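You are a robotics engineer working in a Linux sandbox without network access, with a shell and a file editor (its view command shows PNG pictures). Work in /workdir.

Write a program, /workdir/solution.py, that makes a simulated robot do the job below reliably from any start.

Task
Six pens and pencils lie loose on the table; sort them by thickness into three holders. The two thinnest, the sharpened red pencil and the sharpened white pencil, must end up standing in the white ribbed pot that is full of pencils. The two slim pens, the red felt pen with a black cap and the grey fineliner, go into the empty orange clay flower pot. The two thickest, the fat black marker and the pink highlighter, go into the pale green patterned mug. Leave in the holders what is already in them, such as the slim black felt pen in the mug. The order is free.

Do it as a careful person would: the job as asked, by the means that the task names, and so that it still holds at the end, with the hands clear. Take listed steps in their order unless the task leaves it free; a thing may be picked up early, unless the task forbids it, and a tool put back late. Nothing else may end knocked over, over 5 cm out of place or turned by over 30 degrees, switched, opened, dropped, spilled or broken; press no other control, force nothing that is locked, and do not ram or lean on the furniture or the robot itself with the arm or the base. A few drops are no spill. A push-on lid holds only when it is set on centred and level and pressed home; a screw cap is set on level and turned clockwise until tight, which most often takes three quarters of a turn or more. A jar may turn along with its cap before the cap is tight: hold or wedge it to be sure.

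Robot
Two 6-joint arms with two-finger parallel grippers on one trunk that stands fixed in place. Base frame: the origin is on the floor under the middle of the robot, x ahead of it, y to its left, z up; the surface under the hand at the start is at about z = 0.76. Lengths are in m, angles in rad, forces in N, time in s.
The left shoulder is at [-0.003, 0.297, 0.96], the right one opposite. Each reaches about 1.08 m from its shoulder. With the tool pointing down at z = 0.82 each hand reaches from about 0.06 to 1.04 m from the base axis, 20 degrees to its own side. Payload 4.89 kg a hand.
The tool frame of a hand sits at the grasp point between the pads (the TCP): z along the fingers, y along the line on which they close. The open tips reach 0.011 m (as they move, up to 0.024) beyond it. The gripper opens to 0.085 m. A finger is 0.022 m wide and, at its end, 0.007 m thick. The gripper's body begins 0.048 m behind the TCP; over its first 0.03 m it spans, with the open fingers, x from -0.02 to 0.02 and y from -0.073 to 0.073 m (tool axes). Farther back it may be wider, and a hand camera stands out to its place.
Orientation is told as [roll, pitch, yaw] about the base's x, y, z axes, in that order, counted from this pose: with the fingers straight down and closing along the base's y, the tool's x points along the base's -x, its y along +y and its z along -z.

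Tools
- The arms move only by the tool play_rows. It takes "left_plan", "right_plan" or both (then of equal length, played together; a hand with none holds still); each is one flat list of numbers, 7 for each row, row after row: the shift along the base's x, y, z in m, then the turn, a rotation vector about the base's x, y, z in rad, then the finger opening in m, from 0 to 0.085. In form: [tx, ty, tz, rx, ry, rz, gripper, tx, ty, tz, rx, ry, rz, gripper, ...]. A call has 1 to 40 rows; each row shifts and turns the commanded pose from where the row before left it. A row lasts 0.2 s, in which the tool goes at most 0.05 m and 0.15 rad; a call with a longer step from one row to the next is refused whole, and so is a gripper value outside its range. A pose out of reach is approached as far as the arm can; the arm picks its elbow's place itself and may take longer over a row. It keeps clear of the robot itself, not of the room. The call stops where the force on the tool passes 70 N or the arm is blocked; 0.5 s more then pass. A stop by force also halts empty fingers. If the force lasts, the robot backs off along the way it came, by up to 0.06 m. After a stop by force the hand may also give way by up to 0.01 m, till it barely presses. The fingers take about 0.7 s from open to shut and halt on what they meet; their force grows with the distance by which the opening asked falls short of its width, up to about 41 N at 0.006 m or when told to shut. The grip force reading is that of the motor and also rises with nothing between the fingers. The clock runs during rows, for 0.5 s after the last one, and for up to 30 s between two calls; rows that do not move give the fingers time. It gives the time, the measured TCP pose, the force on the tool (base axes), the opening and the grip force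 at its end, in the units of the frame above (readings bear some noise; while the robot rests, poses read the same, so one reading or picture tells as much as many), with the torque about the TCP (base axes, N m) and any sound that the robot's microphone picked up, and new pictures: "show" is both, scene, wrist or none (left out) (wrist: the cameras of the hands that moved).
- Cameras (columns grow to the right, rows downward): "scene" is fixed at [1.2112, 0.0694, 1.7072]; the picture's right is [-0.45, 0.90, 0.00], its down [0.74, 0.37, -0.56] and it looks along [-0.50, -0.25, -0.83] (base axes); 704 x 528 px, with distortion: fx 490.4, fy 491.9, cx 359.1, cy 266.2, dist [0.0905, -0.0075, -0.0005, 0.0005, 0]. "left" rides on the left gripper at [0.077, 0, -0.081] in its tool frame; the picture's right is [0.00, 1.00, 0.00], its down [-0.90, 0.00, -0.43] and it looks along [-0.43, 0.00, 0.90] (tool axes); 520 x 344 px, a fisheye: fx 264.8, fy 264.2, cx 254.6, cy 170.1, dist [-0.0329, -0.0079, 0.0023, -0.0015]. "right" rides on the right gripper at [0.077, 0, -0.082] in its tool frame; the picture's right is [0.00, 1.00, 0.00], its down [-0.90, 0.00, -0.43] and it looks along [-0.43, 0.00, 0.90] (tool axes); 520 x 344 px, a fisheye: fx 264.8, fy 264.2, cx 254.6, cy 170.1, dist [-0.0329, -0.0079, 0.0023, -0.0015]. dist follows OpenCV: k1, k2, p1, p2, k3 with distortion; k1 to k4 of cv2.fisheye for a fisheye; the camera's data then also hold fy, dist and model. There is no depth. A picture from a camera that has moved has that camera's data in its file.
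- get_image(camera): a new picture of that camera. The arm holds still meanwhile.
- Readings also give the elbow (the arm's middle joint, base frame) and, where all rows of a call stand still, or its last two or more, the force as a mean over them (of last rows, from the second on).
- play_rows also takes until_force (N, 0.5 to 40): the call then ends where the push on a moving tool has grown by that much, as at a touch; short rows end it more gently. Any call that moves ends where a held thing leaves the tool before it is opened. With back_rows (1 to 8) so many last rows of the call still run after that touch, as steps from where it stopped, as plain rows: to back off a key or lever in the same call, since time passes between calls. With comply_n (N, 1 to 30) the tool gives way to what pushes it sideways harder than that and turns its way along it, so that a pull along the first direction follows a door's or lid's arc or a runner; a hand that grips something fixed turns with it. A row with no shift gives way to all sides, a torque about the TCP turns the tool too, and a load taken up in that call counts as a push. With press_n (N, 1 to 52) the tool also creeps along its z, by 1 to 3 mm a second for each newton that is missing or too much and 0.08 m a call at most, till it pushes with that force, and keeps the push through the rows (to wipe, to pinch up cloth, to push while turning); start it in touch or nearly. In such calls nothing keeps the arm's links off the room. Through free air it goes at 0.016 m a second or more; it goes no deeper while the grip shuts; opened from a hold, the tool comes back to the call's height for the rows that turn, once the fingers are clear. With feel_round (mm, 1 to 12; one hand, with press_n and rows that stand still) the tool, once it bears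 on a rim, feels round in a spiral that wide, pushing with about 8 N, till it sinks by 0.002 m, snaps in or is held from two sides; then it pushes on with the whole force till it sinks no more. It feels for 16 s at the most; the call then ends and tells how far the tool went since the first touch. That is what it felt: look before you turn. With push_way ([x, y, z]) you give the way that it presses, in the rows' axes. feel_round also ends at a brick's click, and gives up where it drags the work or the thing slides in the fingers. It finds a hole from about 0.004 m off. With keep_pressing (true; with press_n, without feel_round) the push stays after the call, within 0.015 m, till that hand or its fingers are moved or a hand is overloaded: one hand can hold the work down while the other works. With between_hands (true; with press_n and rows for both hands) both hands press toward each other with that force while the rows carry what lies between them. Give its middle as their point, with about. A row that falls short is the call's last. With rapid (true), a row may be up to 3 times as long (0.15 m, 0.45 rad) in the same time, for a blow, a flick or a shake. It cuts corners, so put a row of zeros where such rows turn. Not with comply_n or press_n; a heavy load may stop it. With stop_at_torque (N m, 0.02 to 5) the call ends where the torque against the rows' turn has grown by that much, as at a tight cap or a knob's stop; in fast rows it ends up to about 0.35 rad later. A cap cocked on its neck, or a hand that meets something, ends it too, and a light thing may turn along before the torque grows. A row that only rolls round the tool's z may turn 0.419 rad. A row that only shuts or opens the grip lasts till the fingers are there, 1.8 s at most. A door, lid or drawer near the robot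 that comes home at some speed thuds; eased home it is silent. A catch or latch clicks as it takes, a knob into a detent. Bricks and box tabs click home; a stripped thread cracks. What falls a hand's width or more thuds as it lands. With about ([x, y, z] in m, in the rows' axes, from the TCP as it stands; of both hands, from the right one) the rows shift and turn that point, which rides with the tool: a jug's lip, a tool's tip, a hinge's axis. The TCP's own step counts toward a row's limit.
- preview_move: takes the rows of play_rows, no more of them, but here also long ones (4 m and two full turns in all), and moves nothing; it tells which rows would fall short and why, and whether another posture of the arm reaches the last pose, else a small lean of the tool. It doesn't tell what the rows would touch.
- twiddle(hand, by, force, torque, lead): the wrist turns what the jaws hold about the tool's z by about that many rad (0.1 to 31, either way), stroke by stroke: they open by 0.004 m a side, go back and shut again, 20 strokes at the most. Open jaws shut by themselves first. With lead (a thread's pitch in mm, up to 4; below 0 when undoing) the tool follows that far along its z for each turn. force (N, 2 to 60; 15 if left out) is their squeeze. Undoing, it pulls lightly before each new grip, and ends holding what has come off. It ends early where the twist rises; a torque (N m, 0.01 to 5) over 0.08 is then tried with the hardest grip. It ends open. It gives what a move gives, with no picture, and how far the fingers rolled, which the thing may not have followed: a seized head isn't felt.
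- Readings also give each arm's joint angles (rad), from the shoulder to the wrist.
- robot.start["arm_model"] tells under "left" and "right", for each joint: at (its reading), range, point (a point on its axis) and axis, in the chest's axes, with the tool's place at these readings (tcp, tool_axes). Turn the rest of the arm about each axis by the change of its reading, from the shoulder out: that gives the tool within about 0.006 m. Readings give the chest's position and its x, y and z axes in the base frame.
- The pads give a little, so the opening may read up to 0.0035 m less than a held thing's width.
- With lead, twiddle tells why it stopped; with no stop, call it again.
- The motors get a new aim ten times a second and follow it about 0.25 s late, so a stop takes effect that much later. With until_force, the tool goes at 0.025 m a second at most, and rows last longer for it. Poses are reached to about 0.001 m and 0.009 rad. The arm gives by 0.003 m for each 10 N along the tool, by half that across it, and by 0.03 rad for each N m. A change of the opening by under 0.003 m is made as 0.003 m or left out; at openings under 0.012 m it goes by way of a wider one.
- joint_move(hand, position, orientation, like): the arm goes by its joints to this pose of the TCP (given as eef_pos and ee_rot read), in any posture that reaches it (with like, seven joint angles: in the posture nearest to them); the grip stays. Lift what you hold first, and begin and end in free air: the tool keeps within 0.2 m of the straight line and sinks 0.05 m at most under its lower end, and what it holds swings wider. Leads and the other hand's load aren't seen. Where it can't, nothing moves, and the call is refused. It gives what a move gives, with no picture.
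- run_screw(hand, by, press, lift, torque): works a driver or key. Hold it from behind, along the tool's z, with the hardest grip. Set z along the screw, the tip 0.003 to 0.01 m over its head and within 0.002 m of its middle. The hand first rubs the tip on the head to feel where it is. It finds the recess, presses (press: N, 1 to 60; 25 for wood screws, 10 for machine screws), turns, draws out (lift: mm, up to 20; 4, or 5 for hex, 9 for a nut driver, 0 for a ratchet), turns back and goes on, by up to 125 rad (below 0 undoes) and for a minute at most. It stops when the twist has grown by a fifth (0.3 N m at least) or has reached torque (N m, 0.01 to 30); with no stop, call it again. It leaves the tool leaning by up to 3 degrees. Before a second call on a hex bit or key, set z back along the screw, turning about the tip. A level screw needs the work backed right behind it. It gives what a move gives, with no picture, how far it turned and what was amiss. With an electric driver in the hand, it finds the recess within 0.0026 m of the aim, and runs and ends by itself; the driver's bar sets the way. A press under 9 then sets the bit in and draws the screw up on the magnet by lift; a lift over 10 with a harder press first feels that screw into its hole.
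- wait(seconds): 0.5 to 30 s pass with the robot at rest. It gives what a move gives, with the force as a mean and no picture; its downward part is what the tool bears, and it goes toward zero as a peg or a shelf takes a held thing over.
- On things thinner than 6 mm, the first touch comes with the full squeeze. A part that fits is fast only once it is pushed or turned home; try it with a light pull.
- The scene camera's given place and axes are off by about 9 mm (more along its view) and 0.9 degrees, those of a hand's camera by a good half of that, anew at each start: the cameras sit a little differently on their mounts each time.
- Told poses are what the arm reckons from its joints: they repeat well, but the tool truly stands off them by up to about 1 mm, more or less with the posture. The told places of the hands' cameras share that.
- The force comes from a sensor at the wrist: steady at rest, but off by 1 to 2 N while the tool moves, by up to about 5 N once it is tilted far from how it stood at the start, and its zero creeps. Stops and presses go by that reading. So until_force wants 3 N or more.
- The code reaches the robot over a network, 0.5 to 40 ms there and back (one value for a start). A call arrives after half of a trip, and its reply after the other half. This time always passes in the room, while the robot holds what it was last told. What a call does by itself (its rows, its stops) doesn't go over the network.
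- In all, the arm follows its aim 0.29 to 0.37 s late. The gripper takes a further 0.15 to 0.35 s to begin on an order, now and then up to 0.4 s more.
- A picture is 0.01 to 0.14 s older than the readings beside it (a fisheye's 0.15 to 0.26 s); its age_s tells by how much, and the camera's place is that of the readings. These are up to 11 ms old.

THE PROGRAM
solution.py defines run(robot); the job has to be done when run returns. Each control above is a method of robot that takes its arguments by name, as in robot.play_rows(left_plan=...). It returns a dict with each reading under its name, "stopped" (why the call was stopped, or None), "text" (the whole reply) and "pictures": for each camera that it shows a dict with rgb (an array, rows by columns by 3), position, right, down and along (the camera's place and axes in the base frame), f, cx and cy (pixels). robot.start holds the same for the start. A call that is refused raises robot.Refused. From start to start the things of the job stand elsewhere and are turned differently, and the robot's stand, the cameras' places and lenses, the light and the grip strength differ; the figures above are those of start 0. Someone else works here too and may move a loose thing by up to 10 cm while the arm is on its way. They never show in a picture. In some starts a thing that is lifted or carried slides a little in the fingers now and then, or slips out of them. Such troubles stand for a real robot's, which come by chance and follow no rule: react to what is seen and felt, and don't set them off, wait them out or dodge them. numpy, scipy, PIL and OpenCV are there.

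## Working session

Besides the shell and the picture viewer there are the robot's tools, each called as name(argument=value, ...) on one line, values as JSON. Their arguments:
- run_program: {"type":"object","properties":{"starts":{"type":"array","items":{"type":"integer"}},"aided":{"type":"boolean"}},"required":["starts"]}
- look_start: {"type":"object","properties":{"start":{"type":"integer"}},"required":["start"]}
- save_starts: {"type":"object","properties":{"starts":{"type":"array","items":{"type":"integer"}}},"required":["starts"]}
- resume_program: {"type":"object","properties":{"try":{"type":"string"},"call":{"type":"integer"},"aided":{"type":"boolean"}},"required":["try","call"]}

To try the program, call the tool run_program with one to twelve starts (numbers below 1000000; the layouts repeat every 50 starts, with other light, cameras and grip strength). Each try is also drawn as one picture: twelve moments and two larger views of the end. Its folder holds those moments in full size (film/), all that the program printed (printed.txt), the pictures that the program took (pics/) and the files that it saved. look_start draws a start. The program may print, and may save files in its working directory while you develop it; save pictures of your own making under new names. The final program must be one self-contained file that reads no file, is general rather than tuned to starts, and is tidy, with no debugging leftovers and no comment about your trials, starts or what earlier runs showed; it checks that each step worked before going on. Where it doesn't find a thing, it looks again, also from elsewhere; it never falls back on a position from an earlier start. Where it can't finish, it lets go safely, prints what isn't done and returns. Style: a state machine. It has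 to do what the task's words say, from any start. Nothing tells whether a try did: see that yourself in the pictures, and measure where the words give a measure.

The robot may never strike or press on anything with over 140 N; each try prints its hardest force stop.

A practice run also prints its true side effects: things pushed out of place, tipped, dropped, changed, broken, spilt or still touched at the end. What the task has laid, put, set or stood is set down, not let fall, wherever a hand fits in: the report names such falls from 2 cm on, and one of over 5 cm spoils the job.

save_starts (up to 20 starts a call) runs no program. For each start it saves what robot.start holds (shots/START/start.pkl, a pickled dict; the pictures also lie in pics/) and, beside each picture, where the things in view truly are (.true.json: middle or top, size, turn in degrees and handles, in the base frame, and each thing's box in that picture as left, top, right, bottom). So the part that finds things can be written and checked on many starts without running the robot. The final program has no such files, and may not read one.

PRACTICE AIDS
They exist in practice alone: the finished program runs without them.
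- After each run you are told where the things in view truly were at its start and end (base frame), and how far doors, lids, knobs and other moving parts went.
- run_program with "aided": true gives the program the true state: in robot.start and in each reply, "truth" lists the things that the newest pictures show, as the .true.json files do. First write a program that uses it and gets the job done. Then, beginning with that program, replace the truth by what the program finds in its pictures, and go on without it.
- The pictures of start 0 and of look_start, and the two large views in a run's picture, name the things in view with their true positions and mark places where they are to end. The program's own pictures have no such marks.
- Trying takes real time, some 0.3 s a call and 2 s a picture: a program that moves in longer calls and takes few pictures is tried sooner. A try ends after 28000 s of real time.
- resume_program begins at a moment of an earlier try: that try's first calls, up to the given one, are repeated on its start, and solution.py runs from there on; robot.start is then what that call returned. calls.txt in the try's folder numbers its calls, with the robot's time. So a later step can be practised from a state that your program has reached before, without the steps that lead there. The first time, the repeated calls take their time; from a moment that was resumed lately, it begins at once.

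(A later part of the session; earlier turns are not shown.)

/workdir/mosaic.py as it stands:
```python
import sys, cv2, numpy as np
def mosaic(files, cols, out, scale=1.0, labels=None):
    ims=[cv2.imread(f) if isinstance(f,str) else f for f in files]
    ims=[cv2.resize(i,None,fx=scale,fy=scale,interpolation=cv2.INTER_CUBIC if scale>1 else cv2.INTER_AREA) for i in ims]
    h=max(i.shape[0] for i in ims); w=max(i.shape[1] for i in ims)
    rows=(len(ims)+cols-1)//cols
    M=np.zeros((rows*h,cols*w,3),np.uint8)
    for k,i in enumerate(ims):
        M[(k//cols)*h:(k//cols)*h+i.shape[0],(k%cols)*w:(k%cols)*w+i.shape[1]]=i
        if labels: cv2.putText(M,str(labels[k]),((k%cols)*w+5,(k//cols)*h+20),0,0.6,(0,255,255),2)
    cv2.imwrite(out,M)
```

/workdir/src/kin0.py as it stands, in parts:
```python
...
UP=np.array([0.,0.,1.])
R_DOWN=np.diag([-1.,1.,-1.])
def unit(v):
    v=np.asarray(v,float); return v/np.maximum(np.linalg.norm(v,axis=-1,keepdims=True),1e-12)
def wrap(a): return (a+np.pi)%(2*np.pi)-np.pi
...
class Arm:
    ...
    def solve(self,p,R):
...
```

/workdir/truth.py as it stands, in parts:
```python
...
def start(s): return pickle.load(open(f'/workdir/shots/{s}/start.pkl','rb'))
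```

```bash
cd /workdir; cat > src/exp1.py <<'E'
import pickle, time
np.set_printoptions(precision=4,suppress=True,linewidth=150)
TZ=0.76
def pose(rd,h): return np.array(rd[h+'_eef_pos']), Rot.from_euler('xyz',rd[h+'_ee_rot']).as_matrix()@R_DOWN
def ori(yaw,pitch,roll=0): return Rot.from_euler('xyz',[roll,pitch,yaw],degrees=True).as_matrix()@R_DOWN
def frame(d,e,al):
    z=np.cos(al)*d-np.sin(al)*e; x=np.sin(al)*d+np.cos(al)*e
    return np.stack([x,np.cross(z,x),z],1)
def split(R):
    z=R[:,2]; ax=np.cross(-UP,z); s=np.linalg.norm(ax)
    tilt=ax/max(s,1e-9)*np.arctan2(s,-z[2])
    M=Rot.from_rotvec(-tilt).as_matrix()@R@R_DOWN
    return tilt,np.arctan2(M[1,0],M[0,0])
class X:
    def __init__(s,robot):
        s.r=robot; s.rd=robot.start; s.g={'left':.085,'right':.085}; s.log=[]; s.T={}
        s.arm={h:Arm(robot.start['arm_model'][h],np.array(robot.start['chest position'])) for h in s.g}
        s.tr(s.rd)
    def tr(s,rd):
        for t in rd.get('truth',[]): s.T[t['name']]=t
    def path(s,h,p0,R0,p1,R1,n):
        A=s.arm[h]; (t0,y0),(t1,y1)=split(R0),split(R1)
        q=A.solve(np.array([p0,p1]),np.array([R0,R1]))[0]
        want=(q[1,0]-q[0,0])*A.sign[0]-(q[1,5]-q[0,5])*A.sign[5]
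        dy=want+wrap(y1-y0-want)
        u=np.linspace(0,1,n+1)[:,None]
        return p0+u*(p1-p0),(Rot.from_rotvec(t0+u*(t1-t0))*Rot.from_rotvec((y0+u*dy)*UP)).as_matrix()@R_DOWN
    def move(s,h,p,R,g=None,step=0.04,**k):
        if g is not None: s.g[h]=g
        p0,Rc=pose(s.rd,h); p=np.array(p,float)
        P,Q=s.path(h,p0,Rc,p,R,20)
        ang=np.linalg.norm(Rot.from_matrix(Q[1:]@Q[:-1].transpose(0,2,1)).as_rotvec(),axis=1).max()*20
        n=min(40,int(max(np.linalg.norm(p-p0)/step,ang/0.13))+1)
        P,Q=s.path(h,p0,Rc,p,R,n)
        rows=np.c_[np.diff(P,axis=0),Rot.from_matrix(Q[1:]@Q[:-1].transpose(0,2,1)).as_rotvec(),np.full(n,s.g[h])]
        rd=s.r.play_rows(**{h+'_plan':rows.ravel().tolist()},**k); s.rd=rd; s.tr(rd)
        p1,R1=pose(rd,h)
        print(h,n,'err',p1-p,Rot.from_matrix(R1@R.T).as_rotvec(),rd['stopped'],rd['clock'],'F',rd[h+'_contact_force'],rd[h+'_width'],rd[h+'_grasp_force'],[ (k,v) for k,v in rd.items() if 'sound' in k or 'heard' in k])
        return rd
    def grip(s,h,g):
        s.g[h]=g; rd=s.r.play_rows(**{h+'_plan':[0,0,0,0,0,0,g]}); s.rd=rd
        print('grip',g,rd['clock'],'F',rd[h+'_contact_force'],rd[h+'_width'],rd[h+'_grasp_force'],rd['stopped'])
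    def snap(s,c,name=None):
        rd=s.r.get_image(camera=c); s.tr(rd); s.log.append((s.rd,rd))
        if name: print('  truth',[{k:v for k,v in t.items() if k!='size'} for t in rd['truth'] if t['name'].startswith(name)])
    def pick(s,h,name,end,d,L,r,al,tail):
        R=frame(d,UP,al)
        K=np.array([-0.011,0,0.024]); et=np.array([np.cos(al),0,-np.sin(al)])
        G=np.array([end[0],end[1],TZ])+tail*d
        p=G-R@K
        s.move(h,p+[0,0,0.13],R,0.035); s.snap(h)
        s.move(h,p+[0,0,0.012],R,2*r+0.018); s.snap(h)
        rd=s.move(h,p+[0,0,-0.006],R,step=0.002,until_force=3); print(rd['text'][:200])
        pc,_=pose(s.rd,h); print('touch at',pc-p)
        s.move(h,pc+[0,0,0.002],R)
        print('grip at',pose(s.rd,h)[0]-p)
        s.grip(h,0); s.snap(h,name)
        s.move(h,p+[0,0,0.16],R,step=0.02); s.snap(h,name)
        return K+r*et+(L-tail)*np.array([np.sin(al),0,np.cos(al)])
    def place(s,h,name,tipt,al,foot,az,lean,leanaz,r,up):
        l=np.radians(lean); d=-np.array([np.sin(l)*np.cos(np.radians(leanaz)),np.sin(l)*np.sin(np.radians(leanaz)),np.cos(l)])
        e=np.array([np.cos(np.radians(az)),np.sin(np.radians(az)),0]); e=unit(e-d*(e@d))
        R=frame(d,e,al); p=np.array(foot)-R@tipt
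        p0,R0=pose(s.rd,h)
        s.move(h,[p0[0],p0[1],(p-d*up)[2]+0.02],R0)
        s.move(h,p-d*up,R); s.snap(h,name)
        s.move(h,p-d*0.012,R,step=0.005,until_force=3); s.snap(h,name)
        s.move(h,p+d*0.008,R,step=0.002,until_force=3); s.snap(h,name); s.snap('scene',name)
        s.grip(h,2*r+0.012)
        pc,_=pose(s.rd,h)
        s.move(h,pc-R[:,2]*0.03+UP*0.02,R,step=0.01)
        s.move(h,pc-R[:,2]*0.05+UP*0.14,R); s.snap(h,name)
def run(robot):
    x=X(robot); al=np.radians(45)
    try:
        x.move('left',[0.4,0.55,1.1],ori(0,0))
        m=np.array([-1.,0,0])
        t=x.pick('right','highlighter',[0.477,-0.38],m,0.094,0.0075,al,0.015)
        x.place('right','highlighter',t,al,[0.81,-0.235,0.767],180,15,-30,0.0075,0.13)
        t=x.pick('right','fineliner',[0.4395,-0.12],m,0.12,0.004,al,0.02)
        x.place('right','fineliner',t,al,[0.825,-0.497,0.771],180,10,-60,0.004,0.13)
        x.move('right',[0.45,-0.5,1.1],ori(0,0))
        d=np.array([np.cos(np.radians(-172)),np.sin(np.radians(-172)),0]); c=np.array([0.71,0.109,0])
        d=np.array([np.cos(np.radians(125)),np.sin(np.radians(125)),0]); c=np.array([0.452,0.099,0])
        t=x.pick('left','pencil with a red',c+d*0.088,-d,0.176,0.0035,al,0.03)
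        a=np.radians(72)
        x.place('left','pencil with a red',t,al,[0.899+0.02*np.cos(a),0.238+0.02*np.sin(a),0.767],110,8,72,0.0035,0.18)
    finally:
        pickle.dump(x.log,open('log.pkl','wb'))
E
cat src/kin0.py src/exp1.py > solution.py
```

```text
(no output)
```

run_program(starts=[0], aided=true)

```text
start 0: the program ran to its end; ended at 95 s after 68 calls; force stops 0; side effects: none; picture: runs/005_start0/film.png
truly, at the start (base frame, m): pencil with a red lead middle [0.452, 0.099, 0.764], turned 125.0 degrees; pencil pot top [0.899, 0.238, 0.767], turned -90.0 degrees; round wooden stand middle [0.935, -0.003, 0.787], turned -90.0 degrees; pencil with a white lead middle [0.71, 0.109, 0.763], turned -172.0 degrees; marker middle [0.464, -0.25, 0.767], turned -90.0 degrees; mug with a seedling pattern middle [0.821, -0.221, 0.809], turned -20.0 degrees; highlighter middle [0.444, -0.38, 0.768], turned -90.0 degrees; felt pen middle [0.455, 0.0, 0.765], turned -90.0 degrees; new clay pot middle [0.83, -0.497, 0.81], turned -55.0 degrees; fineliner middle [0.385, -0.12, 0.764], turned -90.0 degrees; ink pad lid middle [0.555, -0.483, 0.762], turned to 180.0 degrees (shut 0.0, open 180.0); mount board card middle [0.565, -0.36, 0.761], turned -87.0 degrees; ink pad middle [0.555, -0.557, 0.766], turned 0.0 degrees; felt pen cap middle [0.407, 0.0, 0.765], turned -90.0 degrees; highlighter cap middle [0.409, -0.38, 0.768], turned -90.0 degrees; rubber stamp middle [0.55, -0.65, 0.799], turned -90.0 degrees
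truly, at the end (base frame, m): pencil with a red lead middle [0.9, 0.285, 0.843], turned 117.0 degrees; pencil pot top [0.899, 0.238, 0.767], turned -90.0 degrees; round wooden stand middle [0.935, -0.003, 0.787], turned -90.0 degrees; pencil with a white lead middle [0.71, 0.109, 0.763], turned -172.0 degrees; marker middle [0.464, -0.25, 0.767], turned -90.0 degrees; mug with a seedling pattern middle [0.821, -0.221, 0.809], turned -21.0 degrees; highlighter middle [0.888, -0.289, 0.768], turned -134.0 degrees; felt pen middle [0.455, 0.0, 0.765], turned -90.0 degrees; new clay pot middle [0.83, -0.497, 0.81], turned -55.0 degrees; fineliner middle [0.845, -0.519, 0.828], turned -92.0 degrees; pencil with a violet lead middle [0.876, 0.278, 0.842], turned 117.0 degrees; pencil with a sky blue lead middle [0.869, 0.274, 0.843], turned 132.0 degrees; pencil with a green lead middle [0.893, 0.283, 0.838], turned 154.0 degrees; charcoal pencil middle [0.946, 0.232, 0.847], turned -162.0 degrees; pencil with a grey lead middle [0.93, 0.271, 0.833], turned 48.0 degrees; eight-b graphite pencil middle [0.945, 0.244, 0.842], turned 60.0 degrees
truly, parts that move: ink pad lid turns from 0 (shut) to 180 (open) degrees: 180 at the start, 180 to 180 on the way, 180 at the end
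opped in row 9 (left hand): the force on the tool changed by as much as was asked; the commanded pose now lies on the row's line, as far along as the tool got 67.2 F [-1.5, -0.2, 3.3] 0.0253 0.0 []
clock: 67.2
left_eef_pos: [0.4134, 0.1543, 0.7849]
left_ee_rot: [0.002, 0.787, 2.183]
left_contact_force: [-1.5, -0.2, 3.3]
left_moment: [0.13, -0.01, 0.15]
left_width: 0.0253
left_grasp_force: 0.0
le
touch at [-0.0001  0.0003  0.0002]
left 1 err [-0.0001 -0.0004 -0.0003] [ 0.0028  0.0019 -0.0057] None 68.1 F [-1.8, 0.2, 2.7] 0.0253 0.0 []
grip at [-0.0002 -0.0001  0.0019]
grip 0 69.6 F [-1.9, 0.3, 2.6] 0.007 40.7 None
  truth [{'name': 'pencil with a red lead', 'centre': [0.452, 0.099, 0.764], 'yaw': 125.0, 'tilt': 2, 'foot_top_z': [0.76, 0.768]}]
left 8 err [ 0.0001 -0.0001  0.0004] [0.0003 0.002  0.0059] None 72.0 F [-1.6, 0.8, 2.1] 0.007 40.8 []
  truth [{'name': 'pencil with a red lead', 'centre': [0.452, 0.099, 0.922], 'yaw': 125.0, 'tilt': 2, 'foot_top_z': [0.918, 0.926]}]
left 5 err [ 0.0003 -0.0002  0.0003] [-0.     0.    -0.002] None 73.8 F [-2.8, 0.8, 2.1] 0.007 40.9 []
left 26 err [ 0.0008 -0.0008 -0.0016] [-0.0026 -0.0023  0.0017] None 79.7 F [-2.3, -0.2, 2.4] 0.007 41.0 []
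  truth [{'name': 'pencil with a red lead', 'centre': [0.92, 0.287, 1.031], 'yaw': 86.0, 'tilt': 100, 'foot_top_z': [0.944, 1.119]}]
left 34 err [0.0019 0.0018 0.0026] [-0.0044 -0.0053  0.0051] None 87.3 F [-1.4, -0.1, 3.9] 0.007 41.2 []
  truth [{'name': 'pencil with a red lead', 'centre': [0.916, 0.267, 0.869], 'yaw': 96.0, 'tilt': 101, 'foot_top_z': [0.782, 0.956]}]
left 12 err [0.0005 0.0003 0.0068] [ 0.0037  0.0007 -0.0053] stopped in row 11 (left hand): the force on the tool changed by as much as was asked; the commanded pose now lies on the row's line, as far along as the tool got 90.1 F [-2.2, -1.0, 3.7] 0.0077 40.8 []
  truth [{'name': 'pencil with a red lead', 'centre': [0.915, 0.264, 0.853], 'yaw': 104.0, 'tilt': 101, 'foot_top_z': [0.766, 0.941]}]
  truth [{'name': 'pencil with a red lead', 'centre': [0.915, 0.264, 0.853], 'yaw': 104.0, 'tilt': 101, 'foot_top_z': [0.766, 0.941]}]
grip 0.019 91.5 F [-2.3, -1.1, 2.9] 0.0189 0.0 None
left 5 err [-0.0002  0.0004 -0.0005] [0.0046 0.0012 0.0057] None 93.2 F [-1.7, 0.0, 1.8] 0.0189 0.1 []
left 4 err [-0.0003 -0.0004  0.0004] [-0.0033  0.0036 -0.0013] None 94.9 F [-2.3, -0.6, 2.6] 0.0189 0.1 []
  truth [{'name': 'pencil with a red lead', 'centre': [0.9, 0.285, 0.843], 'yaw': 117.0, 'tilt': 120, 'foot_top_z': [0.765, 0.922]}]
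```

```bash
cd /workdir; cut -c1-330 $(ls -d runs/* | tail -1)/printed.txt
```

```text
left 13 err [-0.0011  0.0003  0.0004] [-0.004 -0.002 -0.   ] None 3.4 F [0.6, -0.2, 0.1] 0.0851 0.0 []
right 7 err [-0.0007  0.0003  0.0002] [-0.0042 -0.0004  0.0022] None 5.5 F [0.9, 1.2, -0.3] 0.0355 0.1 []
right 3 err [ 0.0004 -0.0003 -0.0005] [0.0049 0.0056 0.002 ] None 6.9 F [0.4, 1.0, -0.5] 0.0323 0.0 []
right 9 err [ 0.0006 -0.0004  0.0054] [0.0028 0.0016 0.0012] stopped in row 9 (right hand): the force on the tool changed by as much as was asked; the commanded pose now lies on the row's line, as far along as the tool got 9.3 F [0.3, 1.2, 0.3] 0.0323 0.1 []
clock: 9.3
left_eef_pos: [0.3991, 0.5505, 1.1005]
left_ee_rot: [0.0, 0.0, 0.0]
left_contact_force: [-0.8, 0.6, -0.5]
left_moment: [-0.08, -0.13, 0.01]
left_width: 0.0851
left_grasp_force: 0.0
left_joi
touch at [ 0.0006 -0.0004 -0.0006]
right 1 err [-0.0002 -0.0001  0.0004] [-0.     -0.0074 -0.005 ] None 10.2 F [0.4, 0.9, -0.9] 0.0323 0.1 []
grip at [ 0.0004 -0.0005  0.0018]
grip 0 11.7 F [0.3, 1.2, -0.4] 0.0154 40.6 None
  truth [{'name': 'highlighter', 'centre': [0.444, -0.38, 0.768], 'yaw': -91.0, 'tilt': 90, 'foot_top_z': [0.76, 0.776]}, {'name': 'highlighter cap', 'centre': [0.409, -0.38, 0.768], 'yaw': -91.0, 'tilt': 90, 'foot_top_z': [0.76, 0.776]}]
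right 8 err [-0.0007 -0.0001 -0.0002] [-0.0035 -0.0034  0.0035] None 14.1 F [0.4, 0.8, -0.9] 0.0154 40.5 []
  truth [{'name': 'highlighter', 'centre': [0.443, -0.38, 0.926], 'yaw': -90.0, 'tilt': 89, 'foot_top_z': [0.918, 0.934]}, {'name': 'highlighter cap', 'centre': [0.408, -0.38, 0.927], 'yaw': -90.0, 'tilt': 89, 'foot_top_z': [0.918, 0.935]}]
right 2 err [0.0003 0.     0.0006] [-0.0014 -0.002   0.0014] None 15.3 F [0.2, 0.8, -0.5] 0.0154 40.7 []
right 11 err [ 0.0004  0.0007 -0.0003] [0.0024 0.0056 0.0011] None 18.3 F [-0.1, -1.3, -0.9] 0.0154 40.5 []
  truth [{'name': 'highlighter', 'centre': [0.854, -0.259, 0.95], 'yaw': -90.0, 'tilt': 166, 'foot_top_z': [0.915, 0.984]}, {'name': 'highlighter cap', 'centre': [0.847, -0.254, 0.916], 'yaw': -90.0, 'tilt': 166, 'foot_top_z': [0.888, 0.944]}]
right 24 err [ 0.0199 -0.0104  0.0812] [0.0021 0.0026 0.0001] stopped in row 9 (right hand): the force on the tool changed by as much as was asked; the commanded pose now lies on the row's line, as far along as the tool got 20.8 F [0.0, -1.7, 1.2] 0.0154 41.1 []
  truth [{'name': 'highlighter', 'centre': [0.847, -0.255, 0.917], 'yaw': -90.0, 'tilt': 166, 'foot_top_z': [0.883, 0.952]}, {'name': 'highlighter cap', 'centre': [0.84, -0.25, 0.883], 'yaw': -90.0, 'tilt': 166, 'foot_top_z': [0.856, 0.911]}]
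right 40 err [ 0.0235 -0.0133  0.1005] [ 0.0025 -0.0034 -0.0004] stopped in row 3 (right hand): the force on the tool changed by as much as was asked; the commanded pose now lies on the row's line, as far along as the tool got 22.0 F [0.3, -1.1, 0.7] 0.0154 40.4 []
  truth [{'name': 'highlighter', 'centre': [0.847, -0.255, 0.917], 'yaw': -90.0, 'tilt': 166, 'foot_top_z': [0.883, 0.952]}, {'name': 'highlighter cap', 'centre': [0.84, -0.25, 0.883], 'yaw': -90.0, 'tilt': 166, 'foot_top_z': [0.856, 0.911]}]
  truth [{'name': 'highlighter', 'centre': [0.847, -0.255, 0.917], 'yaw': -90.0, 'tilt': 166, 'foot_top_z': [0.883, 0.952]}, {'name': 'highlighter cap', 'centre': [0.84, -0.25, 0.883], 'yaw': -90.0, 'tilt': 166, 'foot_top_z': [0.856, 0.911]}]
grip 0.027 23.4 F [0.2, -1.3, -0.2] 0.0269 0.0 None
right 5 err [ 0.0002 -0.0008 -0.0012] [ 0.004  -0.0056  0.0007] None 25.1 F [0.0, -1.1, -0.6] 0.0269 0.1 []
right 4 err [ 0.     -0.0002  0.0003] [ 0.0004  0.0028 -0.0009] None 26.7 F [-0.2, -0.9, -1.0] 0.0269 0.0 []
  truth [{'name': 'highlighter', 'centre': [0.888, -0.289, 0.768], 'yaw': -134.0, 'tilt': 90, 'foot_top_z': [0.757, 0.778]}]
right 12 err [0.0001 0.0005 0.0008] [ 0.0021 -0.0004  0.0069] None 29.8 F [0.2, 1.3, -1.0] 0.0349 0.0 []
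right 3 err [ 0.0003  0.0002 -0.0002] [ 0.0021  0.0056 -0.0021] None 31.2 F [0.6, 1.2, -0.9] 0.0259 0.1 []
right 9 err [0.0001 0.0003 0.0062] [-0.005  -0.0014 -0.0021] stopped in row 8 (right hand): the force on the tool changed by as much as was asked; the commanded pose now lies on the row's line, as far along as the tool got 33.5 F [0.2, 1.3, 0.3] 0.0259 0.1 []
clock: 33.5
left_eef_pos: [0.3991, 0.5505, 1.1005]
left_ee_rot: [0.0, 0.0, 0.0]
left_contact_force: [-0.1, -0.1, -0.8]
left_moment: [0.01, -0.02, 0.0]
left_width: 0.0851
left_grasp_force: 0.0
left_joi
touch at [0.0001 0.0003 0.0002]
right 1 err [ 0.0003  0.     -0.0003] [ 0.0021  0.0016 -0.0021] None 34.4 F [0.6, 0.9, -0.7] 0.0259 0.1 []
grip at [0.0004 0.0003 0.0019]
grip 0 35.8 F [0.6, 1.1, -0.3] 0.0083 40.9 None
  truth [{'name': 'fineliner', 'centre': [0.385, -0.12, 0.764], 'yaw': -90.0, 'tilt': 90, 'foot_top_z': [0.76, 0.769]}, {'name': 'fineliner cap', 'centre': [0.337, -0.12, 0.764], 'yaw': -90.0, 'tilt': 90, 'foot_top_z': [0.76, 0.769]}]
right 8 err [-0.0003 -0.0001  0.0004] [ 0.0035 -0.0034 -0.0015] None 38.1 F [0.6, 1.0, -0.9] 0.0083 40.8 []
  truth [{'name': 'fineliner', 'centre': [0.385, -0.12, 0.923], 'yaw': -90.0, 'tilt': 90, 'foot_top_z': [0.918, 0.927]}, {'name': 'fineliner cap', 'centre': [0.337, -0.12, 0.922], 'yaw': -90.0, 'tilt': 90, 'foot_top_z': [0.918, 0.927]}]
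right 3 err [ 0.     -0.0001 -0.0001] [0. 0. 0.] None 39.5 F [0.6, 1.5, -0.7] 0.0083 41.1 []
right 15 err [-0.0014  0.0007  0.0002] [-0.004  -0.0016 -0.005 ] None 43.4 F [0.0, -1.7, -1.3] 0.0083 40.9 []
  truth [{'name': 'fineliner', 'centre': [0.843, -0.526, 0.963], 'yaw': -89.0, 'tilt': 171, 'foot_top_z': [0.908, 1.018]}, {'name': 'fineliner cap', 'centre': [0.839, -0.52, 0.916], 'yaw': -89.0, 'tilt': 171, 'foot_top_z': [0.899, 0.934]}]
right 24 err [-0.0004  0.0002  0.0012] [-0.0024 -0.0018 -0.0037] None 49.0 F [-0.3, -1.2, -1.0] 0.0083 40.5 []
  truth [{'name': 'fineliner', 'centre': [0.833, -0.509, 0.848], 'yaw': -89.0, 'tilt': 171, 'foot_top_z': [0.793, 0.902]}, {'name': 'fineliner cap', 'centre': [0.829, -0.502, 0.801], 'yaw': -89.0, 'tilt': 171, 'foot_top_z': [0.783, 0.818]}]
right 11 err [-0.0001 -0.0003  0.0051] [ 0.0015 -0.0013  0.0015] stopped in row 11 (right hand): the force on the tool changed by as much as was asked; the commanded pose now lies on the row's line, as far along as the tool got 51.9 F [-0.3, -1.9, 0.4] 0.0083 41.2 []
  truth [{'name': 'fineliner', 'centre': [0.832, -0.506, 0.832], 'yaw': -89.0, 'tilt': 170, 'foot_top_z': [0.777, 0.887]}, {'name': 'fineliner cap', 'centre': [0.828, -0.5, 0.785], 'yaw': -89.0, 'tilt': 171, 'foot_top_z': [0.767, 0.803]}]
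  truth [{'name': 'fineliner', 'centre': [0.832, -0.506, 0.832], 'yaw': -89.0, 'tilt': 170, 'foot_top_z': [0.777, 0.887]}, {'name': 'fineliner cap', 'centre': [0.828, -0.5, 0.785], 'yaw': -89.0, 'tilt': 171, 'foot_top_z': [0.767, 0.803]}]
grip 0.02 53.3 F [0.0, -0.7, -0.7] 0.0195 0.1 None
right 5 err [ 0.0004 -0.0003 -0.0002] [ 0.0015 -0.0013  0.0015] None 55.0 F [0.4, -1.6, -1.4] 0.0195 0.1 []
right 4 err [ 0.0001 -0.     -0.0007] [-0.0016  0.0051  0.0013] None 56.6 F [0.3, -1.4, -0.3] 0.0195 0.0 []
  truth [{'name': 'fineliner', 'centre': [0.845, -0.519, 0.828], 'yaw': -92.0, 'tilt': 154, 'foot_top_z': [0.776, 0.879]}, {'name': 'fineliner cap', 'centre': [0.831, -0.503, 0.785], 'yaw': -92.0, 'tilt': 154, 'foot_top_z': [0.767, 0.803]}]
right 9 err [-0.0006  0.0005  0.0002] [-0.004 -0.003 -0.002] None 59.1 F [-0.4, 0.0, -0.6] 0.0195 0.1 []
left 18 err [-0.0004  0.0002  0.0011] [ 0.0015 -0.0032  0.0019] None 63.5 F [-1.7, 0.8, 2.4] 0.0352 0.0 []
left 3 err [ 0.0002 -0.     -0.0006] [-0.0013 -0.0009  0.0013] None 64.9 F [-2.0, 0.6, 2.7] 0.0253 0.0 []
left 9 err [-0.0001  0.0003  0.0062] [-0.0021  0.0002 -0.0001] stopped in row 9 (left hand): the force on the tool changed by as much as was asked; the commanded pose now lies on the row's line, as far along as the tool got 67.2 F [-1.5, -0.2, 3.3] 0.0253 0.0 []
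clock: 67.2
left_eef_pos: [0.4134, 0.1543, 0.7849]
left_ee_rot: [0.002, 0.787, 2.183]
left_contact_force: [-1.5, -0.2, 3.3]
left_moment: [0.13, -0.01, 0.15]
left_width: 0.0253
left_grasp_force: 0.0
le
touch at [-0.0001  0.0003  0.0002]
left 1 err [-0.0001 -0.0004 -0.0003] [ 0.0028  0.0019 -0.0057] None 68.1 F [-1.8, 0.2, 2.7] 0.0253 0.0 []
grip at [-0.0002 -0.0001  0.0019]
grip 0 69.6 F [-1.9, 0.3, 2.6] 0.007 40.7 None
  truth [{'name': 'pencil with a red lead', 'centre': [0.452, 0.099, 0.764], 'yaw': 125.0, 'tilt': 2, 'foot_top_z': [0.76, 0.768]}]
left 8 err [ 0.0001 -0.0001  0.0004] [0.0003 0.002  0.0059] None 72.0 F [-1.6, 0.8, 2.1] 0.007 40.8 []
  truth [{'name': 'pencil with a red lead', 'centre': [0.452, 0.099, 0.922], 'yaw': 125.0, 'tilt': 2, 'foot_top_z': [0.918, 0.926]}]
left 5 err [ 0.0003 -0.0002  0.0003] [-0.     0.    -0.002] None 73.8 F [-2.8, 0.8, 2.1] 0.007 40.9 []
left 26 err [ 0.0008 -0.0008 -0.0016] [-0.0026 -0.0023  0.0017] None 79.7 F [-2.3, -0.2, 2.4] 0.007 41.0 []
  truth [{'name': 'pencil with a red lead', 'centre': [0.92, 0.287, 1.031], 'yaw': 86.0, 'tilt': 100, 'foot_top_z': [0.944, 1.119]}]
left 34 err [0.0019 0.0018 0.0026] [-0.0044 -0.0053  0.0051] None 87.3 F [-1.4, -0.1, 3.9] 0.007 41.2 []
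  truth [{'name': 'pencil with a red lead', 'centre': [0.916, 0.267, 0.869], 'yaw': 96.0, 'tilt': 101, 'foot_top_z': [0.782, 0.956]}]
left 12 err [0.0005 0.0003 0.0068] [ 0.0037  0.0007 -0.0053] stopped in row 11 (left hand): the force on the tool changed by as much as was asked; the commanded pose now lies on the row's line, as far along as the tool got 90.1 F [-2.2, -1.0, 3.7] 0.0077 40.8 []
  truth [{'name': 'pencil with a red lead', 'centre': [0.915, 0.264, 0.853], 'yaw': 104.0, 'tilt': 101, 'foot_top_z': [0.766, 0.941]}]
  truth [{'name': 'pencil with a red lead', 'centre': [0.915, 0.264, 0.853], 'yaw': 104.0, 'tilt': 101, 'foot_top_z': [0.766, 0.941]}]
grip 0.019 91.5 F [-2.3, -1.1, 2.9] 0.0189 0.0 None
left 5 err [-0.0002  0.0004 -0.0005] [0.0046 0.0012 0.0057] None 93.2 F [-1.7, 0.0, 1.8] 0.0189 0.1 []
left 4 err [-0.0003 -0.0004  0.0004] [-0.0033  0.0036 -0.0013] None 94.9 F [-2.3, -0.6, 2.6] 0.0189 0.1 []
  truth [{'name': 'pencil with a red lead', 'centre': [0.9, 0.285, 0.843], 'yaw': 117.0, 'tilt': 120, 'foot_top_z': [0.765, 0.922]}]
```

```bash
cd /workdir; python3 -c "
from mosaic import *
import glob
f=sorted(glob.glob('runs/005_start0/pics/*_left.png'))[1:]+sorted(glob.glob('runs/005_start0/pics/*_right.png'))[9:]
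mosaic(f,4,'v/a.png',1.0,[x[-13:] for x in f])
"
```

```text
(no output)
```

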